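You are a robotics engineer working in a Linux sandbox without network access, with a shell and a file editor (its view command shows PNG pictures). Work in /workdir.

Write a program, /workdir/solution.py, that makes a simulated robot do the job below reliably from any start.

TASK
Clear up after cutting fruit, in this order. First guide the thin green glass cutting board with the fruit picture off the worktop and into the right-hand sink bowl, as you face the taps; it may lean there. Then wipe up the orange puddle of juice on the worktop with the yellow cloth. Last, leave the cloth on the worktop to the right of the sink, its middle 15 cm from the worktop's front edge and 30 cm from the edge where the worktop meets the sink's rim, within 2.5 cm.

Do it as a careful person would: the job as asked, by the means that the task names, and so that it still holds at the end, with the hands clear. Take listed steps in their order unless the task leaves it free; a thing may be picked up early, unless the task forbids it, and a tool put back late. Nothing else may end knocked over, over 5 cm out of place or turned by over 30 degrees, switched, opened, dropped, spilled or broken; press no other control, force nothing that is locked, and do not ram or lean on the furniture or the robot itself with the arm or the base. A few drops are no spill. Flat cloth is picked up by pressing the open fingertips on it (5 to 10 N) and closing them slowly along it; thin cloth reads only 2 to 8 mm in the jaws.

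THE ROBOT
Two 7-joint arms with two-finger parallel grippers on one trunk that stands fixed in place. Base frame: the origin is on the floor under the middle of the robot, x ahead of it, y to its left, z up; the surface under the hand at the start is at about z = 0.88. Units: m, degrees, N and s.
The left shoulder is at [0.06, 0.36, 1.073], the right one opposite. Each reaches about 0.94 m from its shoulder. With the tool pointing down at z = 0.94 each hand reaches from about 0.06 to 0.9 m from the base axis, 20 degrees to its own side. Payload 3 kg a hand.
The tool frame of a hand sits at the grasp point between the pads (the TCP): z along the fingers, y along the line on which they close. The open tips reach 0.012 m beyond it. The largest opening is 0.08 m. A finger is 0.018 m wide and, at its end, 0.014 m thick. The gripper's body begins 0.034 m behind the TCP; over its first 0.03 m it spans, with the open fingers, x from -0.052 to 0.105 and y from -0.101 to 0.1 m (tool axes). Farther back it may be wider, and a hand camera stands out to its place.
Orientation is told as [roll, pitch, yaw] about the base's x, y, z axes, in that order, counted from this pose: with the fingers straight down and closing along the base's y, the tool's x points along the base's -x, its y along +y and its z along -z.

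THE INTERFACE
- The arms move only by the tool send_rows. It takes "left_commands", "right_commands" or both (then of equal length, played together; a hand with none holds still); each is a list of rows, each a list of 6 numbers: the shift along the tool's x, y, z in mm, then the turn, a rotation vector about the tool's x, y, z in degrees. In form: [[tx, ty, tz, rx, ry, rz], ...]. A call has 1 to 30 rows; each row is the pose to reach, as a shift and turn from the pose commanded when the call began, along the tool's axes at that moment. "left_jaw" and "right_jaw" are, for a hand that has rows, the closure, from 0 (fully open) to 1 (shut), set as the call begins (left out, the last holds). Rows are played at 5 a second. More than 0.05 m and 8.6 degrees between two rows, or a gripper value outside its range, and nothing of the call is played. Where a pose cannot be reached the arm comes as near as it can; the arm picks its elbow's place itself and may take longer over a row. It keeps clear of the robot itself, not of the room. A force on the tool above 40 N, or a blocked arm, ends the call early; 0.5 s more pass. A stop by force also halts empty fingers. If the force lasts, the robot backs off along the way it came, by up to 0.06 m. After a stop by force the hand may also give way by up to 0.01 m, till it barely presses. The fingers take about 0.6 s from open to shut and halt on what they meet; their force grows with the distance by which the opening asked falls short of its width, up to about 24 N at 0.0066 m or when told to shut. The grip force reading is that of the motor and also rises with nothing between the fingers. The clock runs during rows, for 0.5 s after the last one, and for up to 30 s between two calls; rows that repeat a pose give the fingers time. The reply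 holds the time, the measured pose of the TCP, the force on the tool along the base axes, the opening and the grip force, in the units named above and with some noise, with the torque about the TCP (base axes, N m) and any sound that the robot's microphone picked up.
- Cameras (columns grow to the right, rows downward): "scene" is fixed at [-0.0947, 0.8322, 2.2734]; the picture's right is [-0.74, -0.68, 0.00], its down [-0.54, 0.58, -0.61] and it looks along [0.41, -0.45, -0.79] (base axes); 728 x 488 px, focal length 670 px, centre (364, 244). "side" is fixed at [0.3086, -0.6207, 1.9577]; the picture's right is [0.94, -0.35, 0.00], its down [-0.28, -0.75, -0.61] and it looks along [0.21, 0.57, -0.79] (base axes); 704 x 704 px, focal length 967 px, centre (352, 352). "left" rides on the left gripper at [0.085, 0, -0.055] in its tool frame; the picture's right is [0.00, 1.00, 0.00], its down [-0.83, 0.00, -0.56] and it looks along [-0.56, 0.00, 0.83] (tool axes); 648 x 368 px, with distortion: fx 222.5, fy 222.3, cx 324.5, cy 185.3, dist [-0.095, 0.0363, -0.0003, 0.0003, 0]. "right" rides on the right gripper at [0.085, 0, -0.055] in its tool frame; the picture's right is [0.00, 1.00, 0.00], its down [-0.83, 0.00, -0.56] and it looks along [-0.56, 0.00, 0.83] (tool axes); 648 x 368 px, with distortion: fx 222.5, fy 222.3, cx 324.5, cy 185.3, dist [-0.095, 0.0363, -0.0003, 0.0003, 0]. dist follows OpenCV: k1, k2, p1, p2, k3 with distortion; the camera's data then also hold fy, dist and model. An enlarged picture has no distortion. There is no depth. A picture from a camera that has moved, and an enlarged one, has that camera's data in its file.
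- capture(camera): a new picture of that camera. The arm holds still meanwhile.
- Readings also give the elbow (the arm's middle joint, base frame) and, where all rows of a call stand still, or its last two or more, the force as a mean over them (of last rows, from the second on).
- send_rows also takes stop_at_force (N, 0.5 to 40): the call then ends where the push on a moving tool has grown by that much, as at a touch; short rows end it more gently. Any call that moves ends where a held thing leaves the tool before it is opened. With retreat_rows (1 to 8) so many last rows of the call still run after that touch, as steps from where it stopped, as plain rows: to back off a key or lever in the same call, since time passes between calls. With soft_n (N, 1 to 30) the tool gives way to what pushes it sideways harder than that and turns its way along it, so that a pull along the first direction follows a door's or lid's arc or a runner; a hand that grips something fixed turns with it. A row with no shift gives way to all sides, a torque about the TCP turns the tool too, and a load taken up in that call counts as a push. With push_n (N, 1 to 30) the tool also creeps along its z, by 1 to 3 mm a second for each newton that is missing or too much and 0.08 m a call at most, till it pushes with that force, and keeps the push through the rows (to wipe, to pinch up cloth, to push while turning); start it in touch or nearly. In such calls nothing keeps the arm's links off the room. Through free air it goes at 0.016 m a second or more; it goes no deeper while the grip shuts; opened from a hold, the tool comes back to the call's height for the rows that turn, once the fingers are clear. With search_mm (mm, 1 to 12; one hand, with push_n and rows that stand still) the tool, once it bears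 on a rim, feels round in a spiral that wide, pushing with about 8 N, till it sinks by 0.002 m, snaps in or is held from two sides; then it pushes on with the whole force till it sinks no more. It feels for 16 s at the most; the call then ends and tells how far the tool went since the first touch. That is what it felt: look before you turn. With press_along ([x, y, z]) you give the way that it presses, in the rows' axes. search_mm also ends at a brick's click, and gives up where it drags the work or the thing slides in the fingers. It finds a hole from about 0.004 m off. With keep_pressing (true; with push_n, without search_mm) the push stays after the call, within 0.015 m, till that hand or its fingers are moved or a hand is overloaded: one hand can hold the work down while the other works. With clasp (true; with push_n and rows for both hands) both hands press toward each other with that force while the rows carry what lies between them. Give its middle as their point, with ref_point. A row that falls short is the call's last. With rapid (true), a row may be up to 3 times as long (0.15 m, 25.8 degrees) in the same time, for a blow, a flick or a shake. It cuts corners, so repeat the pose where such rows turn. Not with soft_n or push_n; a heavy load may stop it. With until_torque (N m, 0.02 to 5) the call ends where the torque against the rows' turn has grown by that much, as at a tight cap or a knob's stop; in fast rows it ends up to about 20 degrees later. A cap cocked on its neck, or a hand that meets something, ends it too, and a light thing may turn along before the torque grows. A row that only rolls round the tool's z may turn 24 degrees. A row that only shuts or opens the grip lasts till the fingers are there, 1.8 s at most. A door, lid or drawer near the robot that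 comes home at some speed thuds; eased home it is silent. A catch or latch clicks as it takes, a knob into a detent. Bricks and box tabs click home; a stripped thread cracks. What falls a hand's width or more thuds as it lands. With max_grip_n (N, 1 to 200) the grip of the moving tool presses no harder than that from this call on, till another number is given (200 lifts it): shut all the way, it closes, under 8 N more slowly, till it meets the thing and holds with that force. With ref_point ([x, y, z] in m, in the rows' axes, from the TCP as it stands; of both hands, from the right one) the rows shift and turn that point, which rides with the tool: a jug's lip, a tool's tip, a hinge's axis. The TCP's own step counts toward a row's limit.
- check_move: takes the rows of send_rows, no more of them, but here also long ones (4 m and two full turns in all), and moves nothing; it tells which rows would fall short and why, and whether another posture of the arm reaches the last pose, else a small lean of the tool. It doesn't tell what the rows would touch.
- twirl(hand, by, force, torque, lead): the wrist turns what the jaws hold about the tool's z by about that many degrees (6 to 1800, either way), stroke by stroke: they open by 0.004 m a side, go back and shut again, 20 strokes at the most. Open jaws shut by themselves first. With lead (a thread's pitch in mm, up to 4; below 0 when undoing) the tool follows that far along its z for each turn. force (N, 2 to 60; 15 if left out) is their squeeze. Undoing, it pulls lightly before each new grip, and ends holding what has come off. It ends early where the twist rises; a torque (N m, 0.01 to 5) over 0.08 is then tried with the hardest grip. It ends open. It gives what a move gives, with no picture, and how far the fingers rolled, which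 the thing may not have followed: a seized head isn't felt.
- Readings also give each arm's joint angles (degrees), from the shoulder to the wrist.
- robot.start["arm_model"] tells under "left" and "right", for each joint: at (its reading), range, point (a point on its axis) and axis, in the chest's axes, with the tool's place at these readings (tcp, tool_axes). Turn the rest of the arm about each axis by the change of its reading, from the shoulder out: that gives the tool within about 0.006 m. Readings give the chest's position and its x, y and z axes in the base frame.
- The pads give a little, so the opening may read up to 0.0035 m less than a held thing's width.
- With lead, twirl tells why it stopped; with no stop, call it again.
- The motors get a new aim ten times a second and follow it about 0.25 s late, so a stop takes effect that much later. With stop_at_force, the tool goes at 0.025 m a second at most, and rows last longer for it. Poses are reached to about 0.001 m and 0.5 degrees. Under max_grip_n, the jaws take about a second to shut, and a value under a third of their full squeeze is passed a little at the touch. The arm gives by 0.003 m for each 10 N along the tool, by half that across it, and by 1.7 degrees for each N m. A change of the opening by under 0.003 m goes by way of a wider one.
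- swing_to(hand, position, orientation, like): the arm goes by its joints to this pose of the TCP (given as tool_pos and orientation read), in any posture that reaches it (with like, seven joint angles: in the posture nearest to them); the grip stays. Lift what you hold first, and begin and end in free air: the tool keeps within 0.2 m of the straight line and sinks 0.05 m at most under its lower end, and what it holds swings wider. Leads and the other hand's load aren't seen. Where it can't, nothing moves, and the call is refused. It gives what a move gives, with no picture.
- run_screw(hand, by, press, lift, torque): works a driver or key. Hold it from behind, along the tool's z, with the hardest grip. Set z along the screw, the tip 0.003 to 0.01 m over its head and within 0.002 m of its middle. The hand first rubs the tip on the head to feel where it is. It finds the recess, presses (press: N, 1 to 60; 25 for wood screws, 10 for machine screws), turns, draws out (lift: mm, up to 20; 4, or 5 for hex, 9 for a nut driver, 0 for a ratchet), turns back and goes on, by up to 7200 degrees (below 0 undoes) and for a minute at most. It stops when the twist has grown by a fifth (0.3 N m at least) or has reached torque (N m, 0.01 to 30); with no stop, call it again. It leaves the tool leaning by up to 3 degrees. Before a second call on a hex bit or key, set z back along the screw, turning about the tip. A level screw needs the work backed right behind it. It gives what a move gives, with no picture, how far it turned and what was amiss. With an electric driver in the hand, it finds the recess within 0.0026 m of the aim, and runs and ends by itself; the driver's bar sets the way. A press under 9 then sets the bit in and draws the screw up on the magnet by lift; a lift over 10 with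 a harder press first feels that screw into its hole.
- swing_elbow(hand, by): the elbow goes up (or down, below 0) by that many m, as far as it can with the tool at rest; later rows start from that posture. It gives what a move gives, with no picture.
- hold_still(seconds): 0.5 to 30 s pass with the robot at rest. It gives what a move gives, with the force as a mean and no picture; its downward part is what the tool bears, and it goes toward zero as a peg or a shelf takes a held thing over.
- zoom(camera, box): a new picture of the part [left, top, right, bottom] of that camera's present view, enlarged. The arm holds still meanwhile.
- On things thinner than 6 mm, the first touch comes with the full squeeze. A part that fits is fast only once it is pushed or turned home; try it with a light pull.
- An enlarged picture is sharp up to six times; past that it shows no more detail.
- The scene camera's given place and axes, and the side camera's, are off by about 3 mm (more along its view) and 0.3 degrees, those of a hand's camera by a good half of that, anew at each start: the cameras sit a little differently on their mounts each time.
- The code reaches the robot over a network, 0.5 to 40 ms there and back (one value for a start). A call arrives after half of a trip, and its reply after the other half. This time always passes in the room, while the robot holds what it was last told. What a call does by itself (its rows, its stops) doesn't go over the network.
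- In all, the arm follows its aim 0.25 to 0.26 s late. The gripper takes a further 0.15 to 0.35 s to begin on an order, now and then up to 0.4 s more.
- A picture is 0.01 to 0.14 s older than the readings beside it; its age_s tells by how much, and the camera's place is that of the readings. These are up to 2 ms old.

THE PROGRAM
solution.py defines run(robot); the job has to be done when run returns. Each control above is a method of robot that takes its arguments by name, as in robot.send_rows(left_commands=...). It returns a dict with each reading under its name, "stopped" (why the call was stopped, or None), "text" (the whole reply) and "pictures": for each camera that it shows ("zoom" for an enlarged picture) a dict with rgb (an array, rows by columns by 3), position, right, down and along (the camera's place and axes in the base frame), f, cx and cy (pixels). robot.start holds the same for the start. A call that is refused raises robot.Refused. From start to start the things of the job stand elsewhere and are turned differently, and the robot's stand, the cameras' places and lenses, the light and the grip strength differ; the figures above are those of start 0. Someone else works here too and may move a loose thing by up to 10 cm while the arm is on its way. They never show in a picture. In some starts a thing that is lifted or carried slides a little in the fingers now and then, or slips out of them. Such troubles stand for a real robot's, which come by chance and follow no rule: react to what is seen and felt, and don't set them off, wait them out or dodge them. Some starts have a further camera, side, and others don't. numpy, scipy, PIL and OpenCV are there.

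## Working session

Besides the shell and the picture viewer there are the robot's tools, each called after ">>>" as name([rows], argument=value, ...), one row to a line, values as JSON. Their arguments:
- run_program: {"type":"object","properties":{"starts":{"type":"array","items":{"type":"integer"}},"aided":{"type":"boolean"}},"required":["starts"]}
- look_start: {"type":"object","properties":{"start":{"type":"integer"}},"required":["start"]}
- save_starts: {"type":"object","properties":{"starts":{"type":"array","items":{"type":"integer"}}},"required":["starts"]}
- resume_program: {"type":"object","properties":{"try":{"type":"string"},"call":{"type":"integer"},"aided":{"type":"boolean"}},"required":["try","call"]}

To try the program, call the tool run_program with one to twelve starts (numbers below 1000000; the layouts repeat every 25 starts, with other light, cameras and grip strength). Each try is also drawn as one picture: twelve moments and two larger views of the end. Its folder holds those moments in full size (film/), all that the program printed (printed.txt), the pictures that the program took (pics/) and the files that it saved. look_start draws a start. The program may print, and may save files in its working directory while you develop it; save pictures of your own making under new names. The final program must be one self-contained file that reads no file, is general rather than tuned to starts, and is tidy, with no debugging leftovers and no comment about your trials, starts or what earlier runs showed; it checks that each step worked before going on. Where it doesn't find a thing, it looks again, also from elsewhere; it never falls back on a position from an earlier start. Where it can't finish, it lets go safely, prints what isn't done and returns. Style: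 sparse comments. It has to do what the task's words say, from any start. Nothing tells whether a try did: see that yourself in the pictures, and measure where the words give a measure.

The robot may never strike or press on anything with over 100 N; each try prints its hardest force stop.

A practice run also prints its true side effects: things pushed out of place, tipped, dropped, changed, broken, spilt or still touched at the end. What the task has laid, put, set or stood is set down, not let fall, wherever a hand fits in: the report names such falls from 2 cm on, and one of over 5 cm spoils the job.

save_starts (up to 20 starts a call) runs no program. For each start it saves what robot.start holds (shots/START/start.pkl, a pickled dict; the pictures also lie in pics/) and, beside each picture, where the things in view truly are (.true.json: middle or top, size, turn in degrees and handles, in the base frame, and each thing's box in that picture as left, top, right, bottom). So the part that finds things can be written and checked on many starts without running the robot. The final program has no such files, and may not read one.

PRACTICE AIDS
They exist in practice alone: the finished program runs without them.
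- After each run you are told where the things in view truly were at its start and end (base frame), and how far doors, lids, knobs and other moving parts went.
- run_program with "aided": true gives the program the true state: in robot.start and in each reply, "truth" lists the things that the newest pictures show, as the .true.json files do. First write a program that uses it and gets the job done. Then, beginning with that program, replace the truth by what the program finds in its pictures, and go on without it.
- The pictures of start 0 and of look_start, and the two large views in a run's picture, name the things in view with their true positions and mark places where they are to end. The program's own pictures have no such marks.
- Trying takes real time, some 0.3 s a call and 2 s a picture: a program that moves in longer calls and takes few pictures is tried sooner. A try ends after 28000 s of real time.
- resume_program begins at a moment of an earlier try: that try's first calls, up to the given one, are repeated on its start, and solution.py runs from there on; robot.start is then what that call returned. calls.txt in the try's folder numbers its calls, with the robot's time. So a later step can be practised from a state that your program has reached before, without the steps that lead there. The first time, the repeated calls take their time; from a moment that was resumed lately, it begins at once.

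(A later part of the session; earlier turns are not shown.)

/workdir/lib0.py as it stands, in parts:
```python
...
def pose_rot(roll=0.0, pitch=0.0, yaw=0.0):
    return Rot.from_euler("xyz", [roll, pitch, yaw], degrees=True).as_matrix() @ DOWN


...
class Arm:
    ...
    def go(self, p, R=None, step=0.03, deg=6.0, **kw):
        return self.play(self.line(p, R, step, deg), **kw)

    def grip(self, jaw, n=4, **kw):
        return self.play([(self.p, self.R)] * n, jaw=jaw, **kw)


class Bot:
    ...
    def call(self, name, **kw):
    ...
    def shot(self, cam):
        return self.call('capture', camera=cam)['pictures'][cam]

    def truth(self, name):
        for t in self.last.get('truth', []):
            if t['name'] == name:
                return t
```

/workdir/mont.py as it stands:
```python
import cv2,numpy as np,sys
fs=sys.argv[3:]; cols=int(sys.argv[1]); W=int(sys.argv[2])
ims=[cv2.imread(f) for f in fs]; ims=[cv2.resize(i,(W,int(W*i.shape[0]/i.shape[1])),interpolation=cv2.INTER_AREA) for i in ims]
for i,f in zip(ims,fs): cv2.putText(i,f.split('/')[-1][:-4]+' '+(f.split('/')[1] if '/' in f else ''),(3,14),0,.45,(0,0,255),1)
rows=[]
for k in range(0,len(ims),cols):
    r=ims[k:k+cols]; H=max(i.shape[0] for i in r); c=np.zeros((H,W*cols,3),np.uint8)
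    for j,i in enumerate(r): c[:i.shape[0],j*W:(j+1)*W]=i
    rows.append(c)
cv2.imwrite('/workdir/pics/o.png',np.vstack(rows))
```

>>> resume_program(try="runs/010_start4", call=49, aided=true)

```text
start 4: the program ran to its end; ended at 100 s after 18 calls; force stops 0; side effects: yellow cloth was laid on the spill, not wiped over it; picture: runs/011_start4/film.png
truly, at the start (base frame, m): glass cutting board middle [0.565, -0.191, 0.882], turned -90.0 degrees; right sink bowl top [0.732, 0.346, 0.727], turned -90.0 degrees; dish cloth middle [0.513, 0.321, 0.882]; sink side worktop top [0.6, -0.17, 0.88], turned -90.0 degrees; teacup middle [0.775, -0.3, 0.939], turned -20.0 degrees; tap lever middle [0.876, 0.439, 0.995], turned to -0.0 degrees (shut 0.0, open 25.0); tap spout middle [0.868, 0.473, 1.149], turned to 0.0 degrees (shut 0.0, open -100.0); teacup middle [0.775, -0.405, 0.939], turned 25.0 degrees; tap heat dial middle [0.894, 0.473, 0.976], turned to 0.0 degrees (shut -40.0, open 40.0); steel wool pad middle [0.937, -0.153, 0.893]; filter tap handle middle [0.917, 0.091, 0.925], turned to 0.0 degrees (shut 0.0, open 90.0); green bottle lid middle [0.745, 0.697, 0.996], turned -90.0 degrees; dish rack middle [0.858, -0.43, 0.946], turned -90.0 degrees; tea bag middle [0.608, -0.485, 0.891]; saucer middle [0.608, -0.485, 0.89], turned -90.0 degrees
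truly, at the end (base frame, m): glass cutting board middle [0.725, 0.338, 0.807], turned -3.0 degrees; dish cloth middle [0.475, 0.321, 0.882]; sink side worktop top [0.6, -0.17, 0.88], turned -90.0 degrees; filter tap handle middle [0.917, 0.091, 0.925], turned to 0.0 degrees (shut 0.0, open 90.0); tap lever middle [0.876, 0.439, 0.995], turned to -0.0 degrees (shut 0.0, open 25.0); teacup middle [0.775, -0.3, 0.939], turned -20.0 degrees; tap heat dial middle [0.894, 0.473, 0.976], turned to 0.0 degrees (shut -40.0, open 40.0); teacup middle [0.775, -0.405, 0.939], turned 25.0 degrees; tea bag middle [0.608, -0.485, 0.891]; saucer middle [0.608, -0.485, 0.89], turned -90.0 degrees; tap spout middle [0.868, 0.473, 1.149], turned to 0.0 degrees (shut 0.0, open -100.0); dish rack middle [0.858, -0.43, 0.946], turned -90.0 degrees; glass bottle middle [0.745, 0.697, 0.863], turned -90.0 degrees; drip tray middle [0.858, -0.43, 0.886], turned -90.0 degrees; steel wool pad middle [0.937, -0.153, 0.893]
truly, parts that move: tap lever turns from 0 (shut) to 25 (open) degrees: -0 at the start, -0 to -0 on the way, -0 at the end; tap spout turns from 0 (shut) to -100 (open) degrees: 0 at the start, 0 to 0 on the way, 0 at the end; tap heat dial turns from -40 (shut) to 40 (open) degrees: 0 at the start, 0 to 0 on the way, 0 at the end; filter tap handle turns from 0 (shut) to 90 (open) degrees: 0 at the start, 0 to 0 on the way, 0 at the end
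0.4799019151882379 0.7379372264609605
1 send_r t=85.2 l [0.7325, 0.3143, 0.9291] [32.2, -0.2, -0.4] [-0.4, -1.9, -0.9] [0.03, 0.0, -0.06] 0.0205 1.0 []
    {'centre': [0.731, 0.363, 0.838], 'yaw': 0.0, 'tilt': 57, 'foot_top_z': [0.729, 0.947]}
3 send_r t=86.5 l [0.7324, 0.3182, 0.9295] [30.4, -0.3, -0.1] [-2.2, -1.6, -1.1] [0.03, 0.02, -0.02] 0.05 1.0 []
4 send_r t=87.6 l [0.7326, 0.3177, 0.9259] [24.4, 0.0, -0.4] [-1.7, -2.4, -2.5] [0.07, 0.0, -0.11] 0.0801 0.1 []
    {'centre': [0.73, 0.352, 0.829], 'yaw': -1.0, 'tilt': 50, 'foot_top_z': [0.729, 0.93]}
6 send_r t=89.8 l [0.7334, 0.3028, 0.9153] [17.4, -0.1, -0.3] [-0.7, -2.5, -2.5] [0.07, 0.0, -0.08] 0.0801 0.1 []
    {'centre': [0.729, 0.346, 0.824], 'yaw': -1.0, 'tilt': 47, 'foot_top_z': [0.729, 0.919]}
8 send_r t=91.9 l [0.7335, 0.2862, 0.9039] [10.5, -0.1, -0.1] [-1.5, -1.2, -3.1] [0.12, 0.04, -0.06] 0.0801 0.1 []
    {'centre': [0.729, 0.34, 0.818], 'yaw': -1.0, 'tilt': 43, 'foot_top_z': [0.729, 0.908]}
10 send_r t=94.1 l [0.7331, 0.2735, 0.8903] [4.2, -0.2, 0.0] [1.0, -1.0, -0.2] [0.02, 0.0, 0.0] 0.0801 0.0 []
    {'centre': [0.725, 0.338, 0.808], 'yaw': -3.0, 'tilt': 36, 'foot_top_z': [0.728, 0.887]}
12 send_r t=96.1 l [0.7337, 0.2653, 0.878] [0.2, -0.1, 0.0] [-0.2, 0.0, 0.2] [0.03, 0.01, -0.01] 0.0801 0.1 []
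    {'centre': [0.725, 0.338, 0.807], 'yaw': -3.0, 'tilt': 35, 'foot_top_z': [0.727, 0.887]}
14 send_r t=98.0 l [0.7325, 0.2577, 0.8669] [0.2, -0.1, 0.0] [-0.6, 0.3, 0.6] [-0.02, -0.01, 0.01] 0.0801 0.1 []
    {'centre': [0.725, 0.338, 0.807], 'yaw': -3.0, 'tilt': 35, 'foot_top_z': [0.727, 0.887]}
16 send_r t=99.8 l [0.733, 0.2523, 0.8606] [0.2, -0.1, 0.0] [0.5, -0.7, 0.5] [0.02, 0.0, -0.02] 0.0801 0.0 []
    {'centre': [0.725, 0.338, 0.807], 'yaw': -3.0, 'tilt': 35, 'foot_top_z': [0.727, 0.887]}
```

```bash
cd /workdir && tail -19 runs/011_start4/calls.txt | tr '\n' ';'; python3 mont.py 3 600 $(ls runs/011_start4/pics/*.png | grep -v 000_ | tail -9)
```

```text
49 84.0 s capture;50 85.2 s send_rows;51 85.2 s capture;52 86.5 s send_rows;53 87.6 s send_rows;54 87.6 s capture;55 89.8 s send_rows;56 89.8 s capture;57 91.9 s send_rows;58 92.0 s capture;59 94.1 s send_rows;60 94.1 s capture;61 96.1 s send_rows;62 96.1 s capture;63 98.0 s send_rows;64 98.1 s capture;65 99.8 s send_rows;66 99.8 s capture;67 99.9 s capture;
```

View /workdir/pics/o.png

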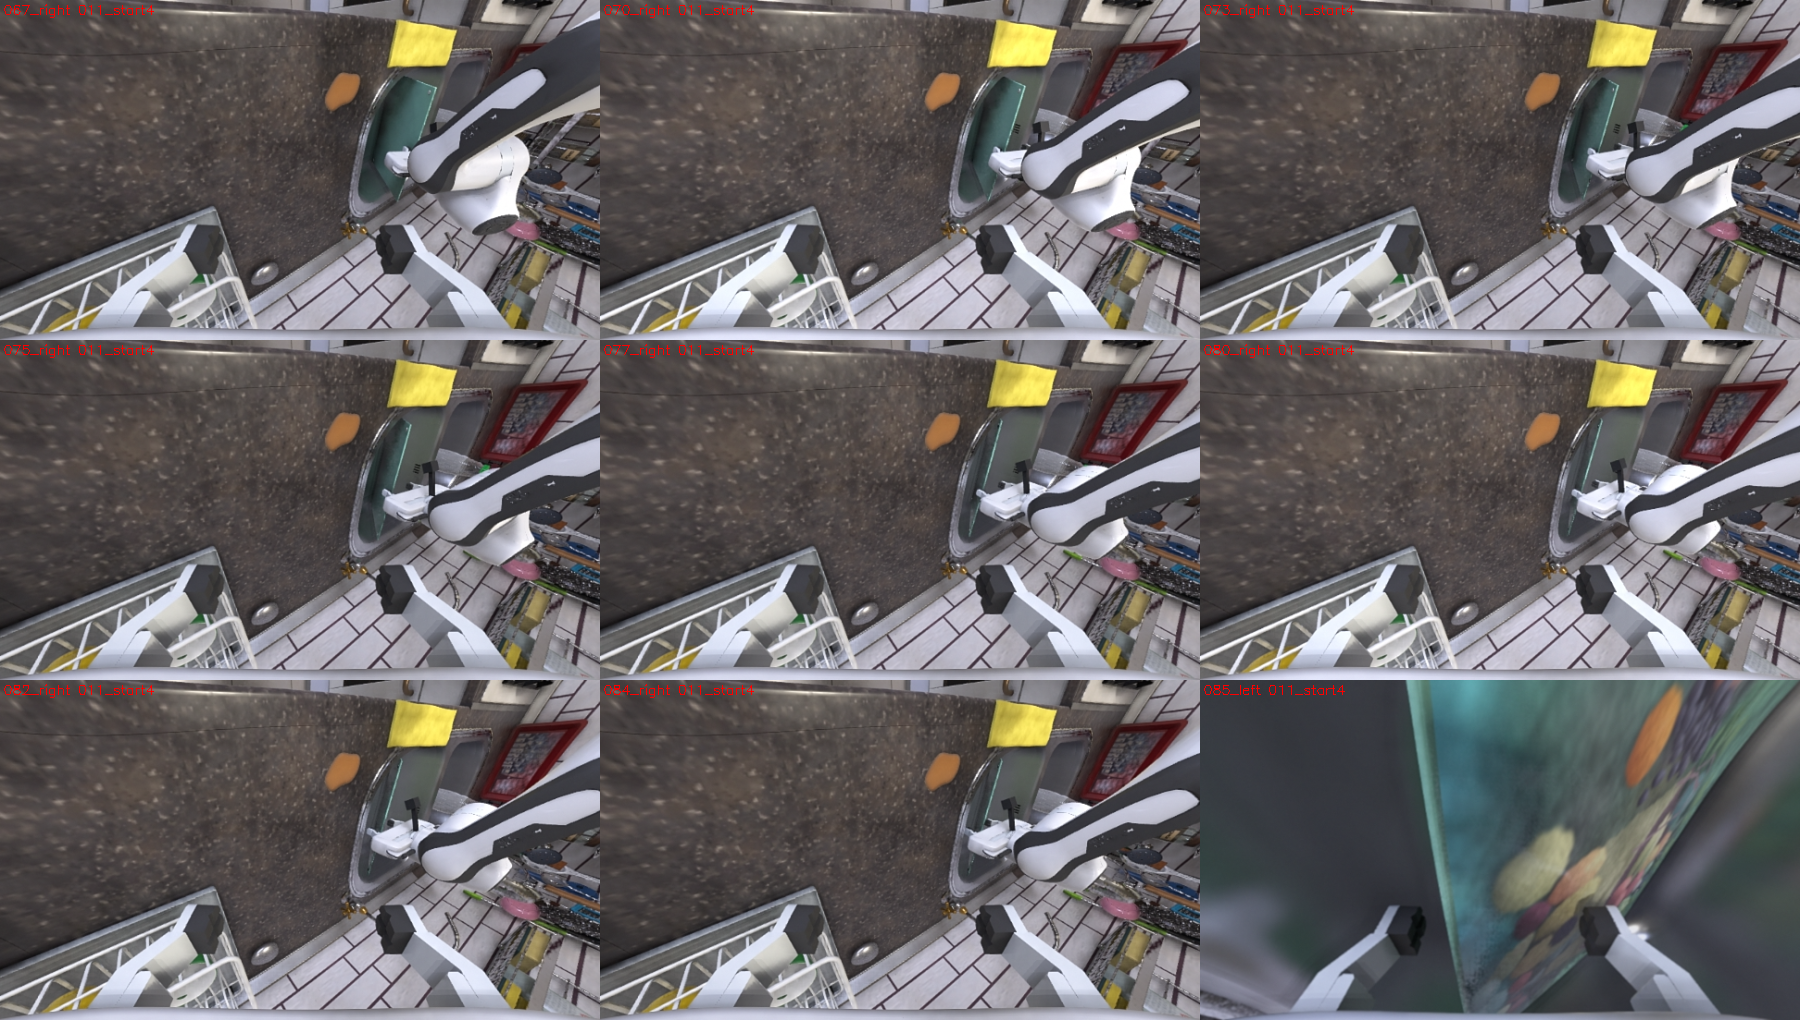

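```bash
cd /workdir
cat > e11.py <<'E'
def run(robot):
    b = Bot(robot)
    L, R = b.left, b.right
    O = np.array([-0.05, -0.05, 0])
    K = lambda x, y, z: np.array([x, y, z]) + O
    def show(cam='right', name='dish cloth'):
        b.shot(cam); t = b.truth(name); print('   ', t and {k: v for k, v in t.items() if k not in ('box', 'name', 'size')})
    def slide(A, p, path, n):
        A.go([p[0], p[1], 0.915], pose_rot(), jaw=0)
        A.go([p[0], p[1], 0.88], step=0.004, stop_at_force=3)
        A.grip(0, n=3, push_n=n)
        for q in path:
            A.go([q[0], q[1], A.p[2]], step=0.01, push_n=n)
        A.go(A.p + [0, 0, 0.04])
    L.go(L.p + [0, 0, 0.08], step=0.01)
    L.go(K(0.66, 0.33, 1.12), pose_rot(0, 15, 0)); show('left', 'glass cutting board')
    R.go(K(0.5, -0.5, 1.15), pose_rot(35, 0, 0))
    L.go(K(0.525, 0.371, 1.0), pose_rot())
    slide(L, K(0.525, 0.371, 0), [K(0.525, 0.11, 0), K(0.60, 0.11, 0), K(0.63, -0.13, 0)], 8)
    L.go(K(0.62, 0.0, 1.12), pose_rot(0, 15, 0)); show('left')
    b.call('zoom', camera='left', box=[324, 60, 524, 220])
E
cat lib0.py e11.py > solution.py
```

```text
(no output)
```

>>> resume_program(try="runs/011_start4", call=64, aided=true)

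```text
start 4: the program ran to its end; ended at 130 s after 15 calls; force stops 0; side effects: none; picture: runs/012_start4/film.png
truly, at the start (base frame, m): glass cutting board middle [0.565, -0.191, 0.882], turned -90.0 degrees; right sink bowl top [0.732, 0.346, 0.727], turned -90.0 degrees; dish cloth middle [0.513, 0.321, 0.882]; sink side worktop top [0.6, -0.17, 0.88], turned -90.0 degrees; teacup middle [0.775, -0.3, 0.939], turned -20.0 degrees; tap lever middle [0.876, 0.439, 0.995], turned to -0.0 degrees (shut 0.0, open 25.0); tap spout middle [0.868, 0.473, 1.149], turned to 0.0 degrees (shut 0.0, open -100.0); teacup middle [0.775, -0.405, 0.939], turned 25.0 degrees; tap heat dial middle [0.894, 0.473, 0.976], turned to 0.0 degrees (shut -40.0, open 40.0); steel wool pad middle [0.937, -0.153, 0.893]; filter tap handle middle [0.917, 0.091, 0.925], turned to 0.0 degrees (shut 0.0, open 90.0); green bottle lid middle [0.745, 0.697, 0.996], turned -90.0 degrees; dish rack middle [0.858, -0.43, 0.946], turned -90.0 degrees; tea bag middle [0.608, -0.485, 0.891]; saucer middle [0.608, -0.485, 0.89], turned -90.0 degrees
truly, at the end (base frame, m): glass cutting board middle [0.725, 0.338, 0.807], turned -3.0 degrees; right sink bowl top [0.732, 0.346, 0.727], turned -90.0 degrees; dish cloth middle [0.577, -0.176, 0.882]; sink side worktop top [0.6, -0.17, 0.88], turned -90.0 degrees; tea bag middle [0.608, -0.485, 0.891]; saucer middle [0.608, -0.485, 0.89], turned -90.0 degrees; teaspoon middle [0.605, -0.595, 0.887], turned -18.0 degrees; mug middle [0.635, -0.695, 0.927], turned 170.0 degrees; teacup middle [0.775, -0.3, 0.939], turned -20.0 degrees; mug middle [0.665, -0.795, 0.927], turned -155.0 degrees; teacup middle [0.775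, -0.405, 0.939], turned 25.0 degrees; sugar jar lid middle [0.6, -0.9, 0.987], turned -105.0 degrees; filter tap handle middle [0.917, 0.091, 0.925], turned to 0.0 degrees (shut 0.0, open 90.0); cutlery drawer middle [0.498, -0.716, 0.743], slid to 0.0 (shut 0.0, open 0.4); steel wool pad middle [0.937, -0.153, 0.893]; sugar jar middle [0.6, -0.9, 0.934], turned -105.0 degrees
truly, parts that move: tap lever turns from 0 (shut) to 25 (open) degrees: -0 at the start, -0 to -0 on the way, -0 at the end; tap spout turns from 0 (shut) to -100 (open) degrees: 0 at the start, 0 to 0 on the way, 0 at the end; tap heat dial turns from -40 (shut) to 40 (open) degrees: 0 at the start, 0 to 0 on the way, 0 at the end; filter tap handle turns from 0 (shut) to 90 (open) degrees: 0 at the start, 0 to 0 on the way, 0 at the end; oven temperature dial turns from 0 (shut) to 260 (open) degrees: -0 at the start, -0 to -0 on the way, -0 at the end; sink cupboard door turns from 0 (shut) to 100 (open) degrees: 0 at the start, 0 to 0 on the way, 0 at the end; pan cupboard door turns from 0 (shut) to 95 (open) degrees: 0 at the start, 0 to 0 on the way, 0 at the end; cutlery drawer slides from 0 (shut) to 400 (open) mm: 0 at the start, 0 to 0 on the way, 0 at the end
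1 send_r t=100.2 l [0.7314, 0.2572, 0.948] [0.1, -0.2, -0.2] [0.6, -0.5, 0.4] [0.02, 0.04, 0.02] 0.0798 0.0 []
2 send_r t=102.3 l [0.6089, 0.2798, 1.1211] [0.1, 14.8, 0.0] [-0.1, -0.1, -0.2] [0.0, 0.03, -0.04] 0.0798 0.1 []
    {'centre': [0.725, 0.338, 0.807], 'yaw': -3.0, 'tilt': 36, 'foot_top_z': [0.727, 0.887]}
4 send_r t=106.3 r [0.4505, -0.5499, 1.1489] [35.1, 0.1, 0.0] [0.2, 0.3, 0.0] [0.03, 0.06, 0.01] 0.0802 0.0 []
5 send_r t=108.2 l [0.4752, 0.323, 1.0018] [0.1, 0.0, 0.2] [0.1, 0.0, 0.7] [-0.02, -0.01, -0.03] 0.0798 0.1 []
6 send_r t=110.1 l [0.4713, 0.3241, 0.9143] [0.1, 0.1, 0.2] [-0.7, 0.1, 0.1] [-0.03, -0.02, -0.07] 0.0798 0.0 []
7 send_r t=111.9 l [0.4745, 0.3223, 0.8952] [0.3, 0.1, 0.2] [-0.8, -0.7, 2.5] [0.07, -0.04, 0.0] 0.0798 0.2 ['stopped in row 7 (left hand): the force on the tool changed by as much as was asked; the commanded pose now li']
8 send_r t=113.0 l [0.475, 0.3216, 0.8949] [0.4, 0.1, 0.3] [-4.1, 0.5, 8.9] [0.22, -0.01, 0.12] 0.0798 0.1 []
9 send_r t=119.0 l [0.4737, 0.0603, 0.8944] [0.1, 0.0, 0.2] [-0.4, 2.2, 9.0] [0.02, -0.04, -0.01] 0.0797 0.0 []
10 send_r t=121.1 l [0.549, 0.0585, 0.8944] [0.0, 0.2, 0.0] [-3.5, 0.2, 8.4] [0.02, 0.03, 0.01] 0.0797 0.2 []
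11 send_r t=126.6 l [0.5807, -0.1788, 0.8944] [0.0, 0.1, 0.2] [-0.1, 2.9, 7.6] [0.03, -0.02, 0.01] 0.0797 0.0 []
12 send_r t=127.6 l [0.5809, -0.1796, 0.9302] [0.1, 0.2, 0.1] [-0.8, 0.5, -0.3] [0.01, 0.02, 0.02] 0.0798 0.0 []
13 send_r t=129.7 l [0.5705, -0.0493, 1.1169] [-0.2, 14.8, -0.3] [-0.1, -0.1, 0.3] [-0.02, 0.04, -0.01] 0.0798 0.0 []
    {'centre': [0.577, -0.176, 0.882], 'corners': [[0.623, -0.046, 0.881], [0.541, -0.043, 0.881], [0.524, -0.298, 0.881], [0.604, -0.3, 0.881]], 'top_z': 0.902}
```

```bash
cd /workdir; ls; cat lib0.py; cat vis.py
```

```text
e1.py
e10.py
e11.py
e2.py
e3.py
e4.py
e5.py
e6.py
e7.py
e8.py
e9.py
k1.py
kin.py
lib0.py
mont.py
pics
runs
shots
solution.py
start0
summ.py
tri.py
vis.py
import numpy as np
import cv2
from scipy.spatial.transform import Rotation as Rot, Slerp

DOWN = np.diag([-1.0, 1.0, -1.0])


def pose_rot(roll=0.0, pitch=0.0, yaw=0.0):
    return Rot.from_euler("xyz", [roll, pitch, yaw], degrees=True).as_matrix() @ DOWN


def rpy_of(R):
    return Rot.from_matrix(R @ DOWN).as_euler("xyz", degrees=True)


def turn(axis, deg):
    return Rot.from_rotvec(np.asarray(axis, float) * np.radians(deg)).as_matrix()


class Arm:
    def __init__(self, bot, name):
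        self.bot, self.name = bot, name
        self.sync()

    def read(self, key):
        return self.bot.last[self.name + "_" + key]

    @property
    def pos(self):
        return np.array(self.read("tool_pos"), float)

    @property
    def rot(self):
        return pose_rot(*self.read("orientation"))

    @property
    def force(self):
        return np.array(self.read("ft_force"), float)

    def sync(self):
        self.p, self.R = self.pos, self.rot

    def rows(self, poses):
        return [[float(v) for v in np.r_[self.R.T @ (p - self.p) * 1000, Rot.from_matrix(self.R.T @ R).as_rotvec(degrees=True)]] for p, R in poses]

    def line(self, p, R=None, step=0.03, deg=6.0, start=None):
        p0, R0 = start or (self.p, self.R)
        p = np.asarray(p, float)
        R = R0 if R is None else R
        w = Rot.from_matrix(R0.T @ R).as_rotvec()
        n = max(1, int(np.ceil(max(np.linalg.norm(p - p0) / step, np.degrees(np.linalg.norm(w)) / deg))))
        return [(p0 + (p - p0) * k / n, R0 @ Rot.from_rotvec(w * k / n).as_matrix()) for k in range(1, n + 1)]

    def play(self, poses, jaw=None, **kw):
        for i in range(0, len(poses), 30):
            part = poses[i:i + 30]
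            args = dict(kw)
            args[self.name + "_commands"] = self.rows(part)
            if jaw is not None:
                args[self.name + "_jaw"] = jaw
            r = self.bot.call("send_rows", **args)
            if r["stopped"] or "push_n" in kw or "soft_n" in kw or "out of reach" in r["text"]:
                self.sync()
            else:
                self.p, self.R = part[-1]
            if r["stopped"]:
                break
        return r

    def go(self, p, R=None, step=0.03, deg=6.0, **kw):
        return self.play(self.line(p, R, step, deg), **kw)

    def grip(self, jaw, n=4, **kw):
        return self.play([(self.p, self.R)] * n, jaw=jaw, **kw)


class Bot:
    def __init__(self, robot):
        self.robot = robot
        self.last = dict(robot.start)
        self.n = 0
        self.verbose = True
        self.left, self.right = Arm(self, "left"), Arm(self, "right")

    def call(self, name, **kw):
        r = getattr(self.robot, name)(**kw)
        self.last.update(r)
        self.n += 1
        if self.verbose and name not in ('capture', 'zoom'):
            hs = [h for h in ('left', 'right') if h + '_commands' in kw or kw.get('hand') == h] or ['left', 'right']
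            extra = [l[:110] for l in r['text'].split('\n') if not l.startswith(('left_', 'right_', 'chest', 't:', 'stops so far')) and 'joints allow' not in l]
            for h in hs:
                print(self.n, name[:6], 't=%.1f' % self.last['t'], h[0], *[self.last.get(h + '_' + k) for k in ('tool_pos', 'orientation', 'ft_force', 'torque', 'finger_gap', 'grasp_force')], extra)
        return r

    def shot(self, cam):
        return self.call('capture', camera=cam)['pictures'][cam]

    def truth(self, name):
        for t in self.last.get('truth', []):
            if t['name'] == name:
                return t
import numpy as np,cv2,pickle,json
def project(p,P):
    d=np.asarray(P,float)-np.asarray(p['position'])
    z=d@np.asarray(p['along']); x=d@np.asarray(p['right'])/z; y=d@np.asarray(p['down'])/z
    ok=z>0.02
    if p.get('dist') is not None:
        k1,k2,p1,p2,k3=p['dist']; r2=x*x+y*y; g=1+k1*r2+k2*r2**2+k3*r2**3
        ok&=r2<3.3
        x,y=x*g+2*p1*x*y+p2*(r2+2*x*x),y*g+p1*(r2+2*y*y)+2*p2*x*y
    return np.where(ok,p['cx']+p['f']*x,-1e4),np.where(ok,p['cy']+p.get('fy',p['f'])*y,-1e4)
def ortho(p,x0,x1,y0,y1,z=0.88,res=0.001,grid=True):
    xs=np.arange(x1,x0,-res); ys=np.arange(y1,y0,-res)
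    X,Y=np.meshgrid(xs,ys,indexing='ij')
    u,v=project(p,np.stack([X,Y,np.full_like(X,z)],-1))
    im=cv2.remap(np.ascontiguousarray(p['rgb'][:,:,::-1]),(u-.5).astype('f4'),(v-.5).astype('f4'),cv2.INTER_CUBIC)
    if grid:
        for x in np.arange(np.ceil(x0*20)/20,x1,0.05):
            r=int(round((x1-x)/res)); im[r:r+1,::6]=(0,255,255); cv2.putText(im,'%.2f'%x,(0,r),0,.4,(0,255,255))
        for y in np.arange(np.ceil(y0*20)/20,y1,0.05):
            c=int(round((y1-y)/res)); im[::6,c:c+1]=(0,255,255); cv2.putText(im,'%.2f'%y,(c,12),0,.4,(0,255,255))
    return im
def load(path):
    p=json.load(open(path.replace('.png','.json'))); p['rgb']=cv2.imread(path)[:,:,::-1].copy(); return p
```

```bash
cd /workdir; cat e8.py; echo ------; cat e9.py; echo ------; cat e10.py; echo -----; cat e11.py; ls runs; cat mont.py
```

```text
def run(robot):
    b = Bot(robot)
    L, R = b.left, b.right
    S = np.array(b.truth('right sink bowl')['top'])
    O = S - [0.782, 0.396, 0.727]
    K = lambda x, y, z: np.array([x, y, z]) + O
    def show(cam='scene', name='glass cutting board'):
        b.shot(cam); t = b.truth(name); print('   ', t and {k: v for k, v in t.items() if k not in ('box', 'name', 'size')})
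    def slide(A, p, path, n):
        A.go([p[0], p[1], 0.915], pose_rot(), jaw=0)
        A.go([p[0], p[1], 0.88], step=0.004, stop_at_force=3)
        A.grip(0, n=3, push_n=n)
        for q in path:
            A.go([q[0], q[1], A.p[2]], step=0.008, push_n=n)
        A.go(A.p + [0, 0, 0.04])
    L.go(K(0.62, 0.22, 1.16), pose_rot(0, 15, 0)); b.shot('left')
    R.go(K(0.62, -0.14, 1.16), pose_rot(0, 15, 0)); show('right')
    slide(L, K(0.548, 0.39, 0), [K(0.51, 0.39, 0)], 6)
    L.go(K(0.58, 0.33, 1.12), pose_rot(0, 15, 0)); b.shot('left')
    B = np.array(b.truth('glass cutting board')['centre'])
    slide(R, B + [0.03, 0, 0], [[O[0] + 0.48 + 0.126 - 0.058 + 0.03, B[1]]], 10)
    R.go(K(0.54, -0.14, 1.16), pose_rot(0, 15, 0)); show('right')
    B = np.array(b.truth('glass cutting board')['centre'])
    R.go([0.45, -0.52, 1.12], pose_rot(25, 0, 0))
    G = turn([0, 1, 0], -90) @ pose_rot(0, 0, -90)
    edge = B[0] - 0.126
    L.go([0.42, 0.1, 1.08], pose_rot(0, 0, -90))
    L.go([edge - 0.04, B[1], 1.0], G, jaw=0.4)
    L.go([edge - 0.04, B[1], 0.882], G)
    show('right')
    L.go([edge + 0.028, B[1], 0.882], G, step=0.005, stop_at_force=5)
    L.grip(1.0, n=6)
    ln = 0.252 - 0.028
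    far0 = edge + 0.252
    ps = []
    for a in np.arange(3, 90.1, 3):
        fx = far0 + (O[0] + 0.48 + 0.10 - far0) * (a / 90) ** 2
        r = np.radians(a)
        ps.append((np.array([fx - ln * np.cos(r), B[1], 0.882 + ln * np.sin(r) - 0.001 * a / 90]), turn([0, 1, 0], a) @ G))
    L.play(ps)
    L.go(L.p + [0, 0, 0.024], step=0.005)
    show('right')
    z = L.p[2]
    L.go(K(0.61, 0.0, z), pose_rot(0, 0, -70), step=0.02, deg=4)
    L.go(K(0.67, 0.25, z), pose_rot(0, 0, 0), step=0.02, deg=4)
    L.go(K(0.68, 0.307, z), pose_rot(0, 0, 15), step=0.02, deg=4)
    L.go(K(0.778, 0.335, z), step=0.01)
    R.go(K(0.60, -0.15, 1.12), pose_rot(35, 0, 0))
    show('right')
    L.go(K(0.782, 0.34, 1.03), step=0.01)
    L.go(K(0.783, 0.345, 1.0), pose_rot(), step=0.005, deg=2)
    def held(yb, zb, a):
        r = np.radians(a)
        return K(0.783, yb - ln * np.sin(r), zb + ln * np.cos(r)), pose_rot(a, 0, 0)
    L.play([held(0.345 + ln * np.sin(np.radians(a)), 0.776 - a * 0.001, a) for a in range(2, 21, 2)])
    L.go(L.p + [0, 0, -0.04], step=0.003, stop_at_force=3)
    show('right')
    zb = L.p[2] - ln * np.cos(np.radians(20)); yb = L.p[1] + ln * np.sin(np.radians(20))
    L.play([held(yb + (a - 20) * 0.003, zb, a) for a in range(22, 33, 2)])
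    for i in range(4):
        L.go(L.p + [0, 0.02, 0], step=0.004, stop_at_force=5)
        L.grip(1.0, n=4)
        show('right')
------
def run(robot):
    b = Bot(robot)
    L, R = b.left, b.right
    O = np.array([-0.05, -0.05, 0])
    K = lambda x, y, z: np.array([x, y, z]) + O
    def show(cam='right', name='glass cutting board'):
        b.shot(cam); t = b.truth(name); print('   ', t and {k: v for k, v in t.items() if k not in ('box', 'name', 'size')})
    ln = 0.224
    def held(yb, zb, a):
        r = np.radians(a)
        return K(0.783, yb - ln * np.sin(r), zb + ln * np.cos(r)), pose_rot(a, 0, 0)
    zb = L.p[2] - ln * np.cos(np.radians(20)); yb = L.p[1] - O[1] + ln * np.sin(np.radians(20))
    L.play([held(yb + (a - 20) * 0.003, zb, a) for a in range(22, 33, 2)])
    show()
    for i in range(5):
        L.go(L.p + [0, 0.015, 0], step=0.004, stop_at_force=6)
        L.grip(1.0, n=4)
        show()
------
def run(robot):
    b = Bot(robot)
    L, R = b.left, b.right
    O = np.array([-0.05, -0.05, 0])
    K = lambda x, y, z: np.array([x, y, z]) + O
    def show(cam='right', name='glass cutting board'):
        b.shot(cam); t = b.truth(name); print('   ', t and {k: v for k, v in t.items() if k not in ('box', 'name', 'size')})
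    ln = 0.224
    zb = L.p[2] - ln * np.cos(np.radians(32)); yb = L.p[1] - O[1] + ln * np.sin(np.radians(32))
    print(yb, zb)
    def rest(a, t, gap, s):
        r = np.radians(a)
        c = K(0.782, yb - s * np.sin(r), zb + s * np.cos(r))
        Rt = pose_rot(t, 0, 0)
        return c + Rt[:, 1] * (gap / 2 - 0.002), Rt
    L.go(*rest(33, 32, 0.02, ln), jaw=0.75, step=0.002)
    show()
    L.go(*rest(36, 30, 0.05, ln), jaw=0.375, step=0.005)
    L.go(*rest(40, 24, 0.08, ln + 0.004), jaw=0.0, step=0.005, deg=2)
    show()
    for a, t, s in ((44, 17, 0.235), (48, 10, 0.242), (52, 4, 0.246), (55, 0, 0.248), (58, 0, 0.248), (60, 0, 0.248)):
        L.play(L.line(*rest(a, t, 0.08, s), step=0.004, deg=1.5) + [rest(a, t, 0.08, s)] * 3)
        show()
    b.shot('left')
-----
def run(robot):
    b = Bot(robot)
    L, R = b.left, b.right
    O = np.array([-0.05, -0.05, 0])
    K = lambda x, y, z: np.array([x, y, z]) + O
    def show(cam='right', name='dish cloth'):
        b.shot(cam); t = b.truth(name); print('   ', t and {k: v for k, v in t.items() if k not in ('box', 'name', 'size')})
    def slide(A, p, path, n):
        A.go([p[0], p[1], 0.915], pose_rot(), jaw=0)
        A.go([p[0], p[1], 0.88], step=0.004, stop_at_force=3)
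        A.grip(0, n=3, push_n=n)
        for q in path:
            A.go([q[0], q[1], A.p[2]], step=0.01, push_n=n)
        A.go(A.p + [0, 0, 0.04])
    L.go(L.p + [0, 0, 0.08], step=0.01)
    L.go(K(0.66, 0.33, 1.12), pose_rot(0, 15, 0)); show('left', 'glass cutting board')
    R.go(K(0.5, -0.5, 1.15), pose_rot(35, 0, 0))
    L.go(K(0.525, 0.371, 1.0), pose_rot())
    slide(L, K(0.525, 0.371, 0), [K(0.525, 0.11, 0), K(0.60, 0.11, 0), K(0.63, -0.13, 0)], 8)
    L.go(K(0.62, 0.0, 1.12), pose_rot(0, 15, 0)); show('left')
    b.call('zoom', camera='left', box=[324, 60, 524, 220])
002_start0
003_start1
004_start1
005_start1
006_start1
007_start1
008_start1
009_start4
010_start4
011_start4
012_start4
import cv2,numpy as np,sys
fs=sys.argv[3:]; cols=int(sys.argv[1]); W=int(sys.argv[2])
ims=[cv2.imread(f) for f in fs]; ims=[cv2.resize(i,(W,int(W*i.shape[0]/i.shape[1])),interpolation=cv2.INTER_AREA) for i in ims]
for i,f in zip(ims,fs): cv2.putText(i,f.split('/')[-1][:-4]+' '+(f.split('/')[1] if '/' in f else ''),(3,14),0,.45,(0,0,255),1)
rows=[]
for k in range(0,len(ims),cols):
    r=ims[k:k+cols]; H=max(i.shape[0] for i in r); c=np.zeros((H,W*cols,3),np.uint8)
    for j,i in enumerate(r): c[:i.shape[0],j*W:(j+1)*W]=i
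    rows.append(c)
cv2.imwrite('/workdir/pics/o.png',np.vstack(rows))
```

```bash
cd /workdir; ls runs/012_start4/pics runs/009_start4/pics; cat runs/012_start4/printed.txt | cut -c1-260 | tail -30; ls shots shots/0 shots/0/pics
```

```text
runs/009_start4/pics:
000_left.json
000_left.png
000_right.json
000_right.png
000_scene.json
000_scene.png
000_side.json
000_side.png
002_left.json
002_left.png
004_right.json
004_right.png
013_left.json
013_left.png
022_right.json
022_right.png
029_right.json
029_right.png
036_right.json
036_right.png
044_right.json
044_right.png
050_right.json
050_right.png

runs/012_start4/pics:
084_right.json
084_right.png
088_left.json
088_left.png
102_left.json
102_left.png
103_zoom.json
103_zoom.png
1 send_r t=100.2 l [0.7314, 0.2572, 0.948] [0.1, -0.2, -0.2] [0.6, -0.5, 0.4] [0.02, 0.04, 0.02] 0.0798 0.0 []
2 send_r t=102.3 l [0.6089, 0.2798, 1.1211] [0.1, 14.8, 0.0] [-0.1, -0.1, -0.2] [0.0, 0.03, -0.04] 0.0798 0.1 []
    {'centre': [0.725, 0.338, 0.807], 'yaw': -3.0, 'tilt': 36, 'foot_top_z': [0.727, 0.887]}
4 send_r t=106.3 r [0.4505, -0.5499, 1.1489] [35.1, 0.1, 0.0] [0.2, 0.3, 0.0] [0.03, 0.06, 0.01] 0.0802 0.0 []
5 send_r t=108.2 l [0.4752, 0.323, 1.0018] [0.1, 0.0, 0.2] [0.1, 0.0, 0.7] [-0.02, -0.01, -0.03] 0.0798 0.1 []
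6 send_r t=110.1 l [0.4713, 0.3241, 0.9143] [0.1, 0.1, 0.2] [-0.7, 0.1, 0.1] [-0.03, -0.02, -0.07] 0.0798 0.0 []
7 send_r t=111.9 l [0.4745, 0.3223, 0.8952] [0.3, 0.1, 0.2] [-0.8, -0.7, 2.5] [0.07, -0.04, 0.0] 0.0798 0.2 ['stopped in row 7 (left hand): the force on the tool changed by as much as was asked; the commanded pose now li']
8 send_r t=113.0 l [0.475, 0.3216, 0.8949] [0.4, 0.1, 0.3] [-4.1, 0.5, 8.9] [0.22, -0.01, 0.12] 0.0798 0.1 []
9 send_r t=119.0 l [0.4737, 0.0603, 0.8944] [0.1, 0.0, 0.2] [-0.4, 2.2, 9.0] [0.02, -0.04, -0.01] 0.0797 0.0 []
10 send_r t=121.1 l [0.549, 0.0585, 0.8944] [0.0, 0.2, 0.0] [-3.5, 0.2, 8.4] [0.02, 0.03, 0.01] 0.0797 0.2 []
11 send_r t=126.6 l [0.5807, -0.1788, 0.8944] [0.0, 0.1, 0.2] [-0.1, 2.9, 7.6] [0.03, -0.02, 0.01] 0.0797 0.0 []
12 send_r t=127.6 l [0.5809, -0.1796, 0.9302] [0.1, 0.2, 0.1] [-0.8, 0.5, -0.3] [0.01, 0.02, 0.02] 0.0798 0.0 []
13 send_r t=129.7 l [0.5705, -0.0493, 1.1169] [-0.2, 14.8, -0.3] [-0.1, -0.1, 0.3] [-0.02, 0.04, -0.01] 0.0798 0.0 []
    {'centre': [0.577, -0.176, 0.882], 'corners': [[0.623, -0.046, 0.881], [0.541, -0.043, 0.881], [0.524, -0.298, 0.881], [0.604, -0.3, 0.881]], 'top_z': 0.902}
shots:
0
1
10
11
12
2
3
4
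5
6
7
8
9

shots/0:
pics
start.pkl

shots/0/pics:
000_left.json
000_left.png
000_left.true.json
000_right.json
000_right.png
000_right.true.json
000_scene.json
000_scene.png
000_scene.true.json
000_side.json
000_side.png
000_side.true.json
```

View /workdir/start0/pics/000_scene.png

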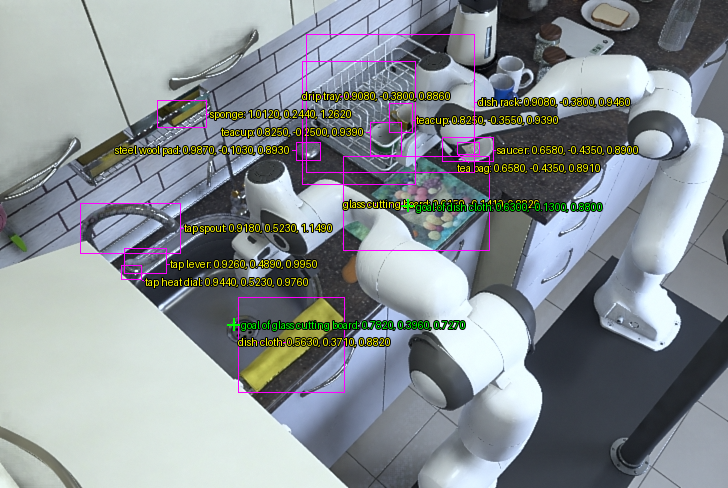

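```bash
cd /workdir; python3 mont.py 2 700 runs/012_start4/pics/088_left.png runs/012_start4/pics/102_left.png runs/012_start4/pics/103_zoom.png runs/009_start4/pics/002_left.png runs/009_start4/pics/004_right.png runs/009_start4/pics/022_right.png
```

```text
(no output)
```

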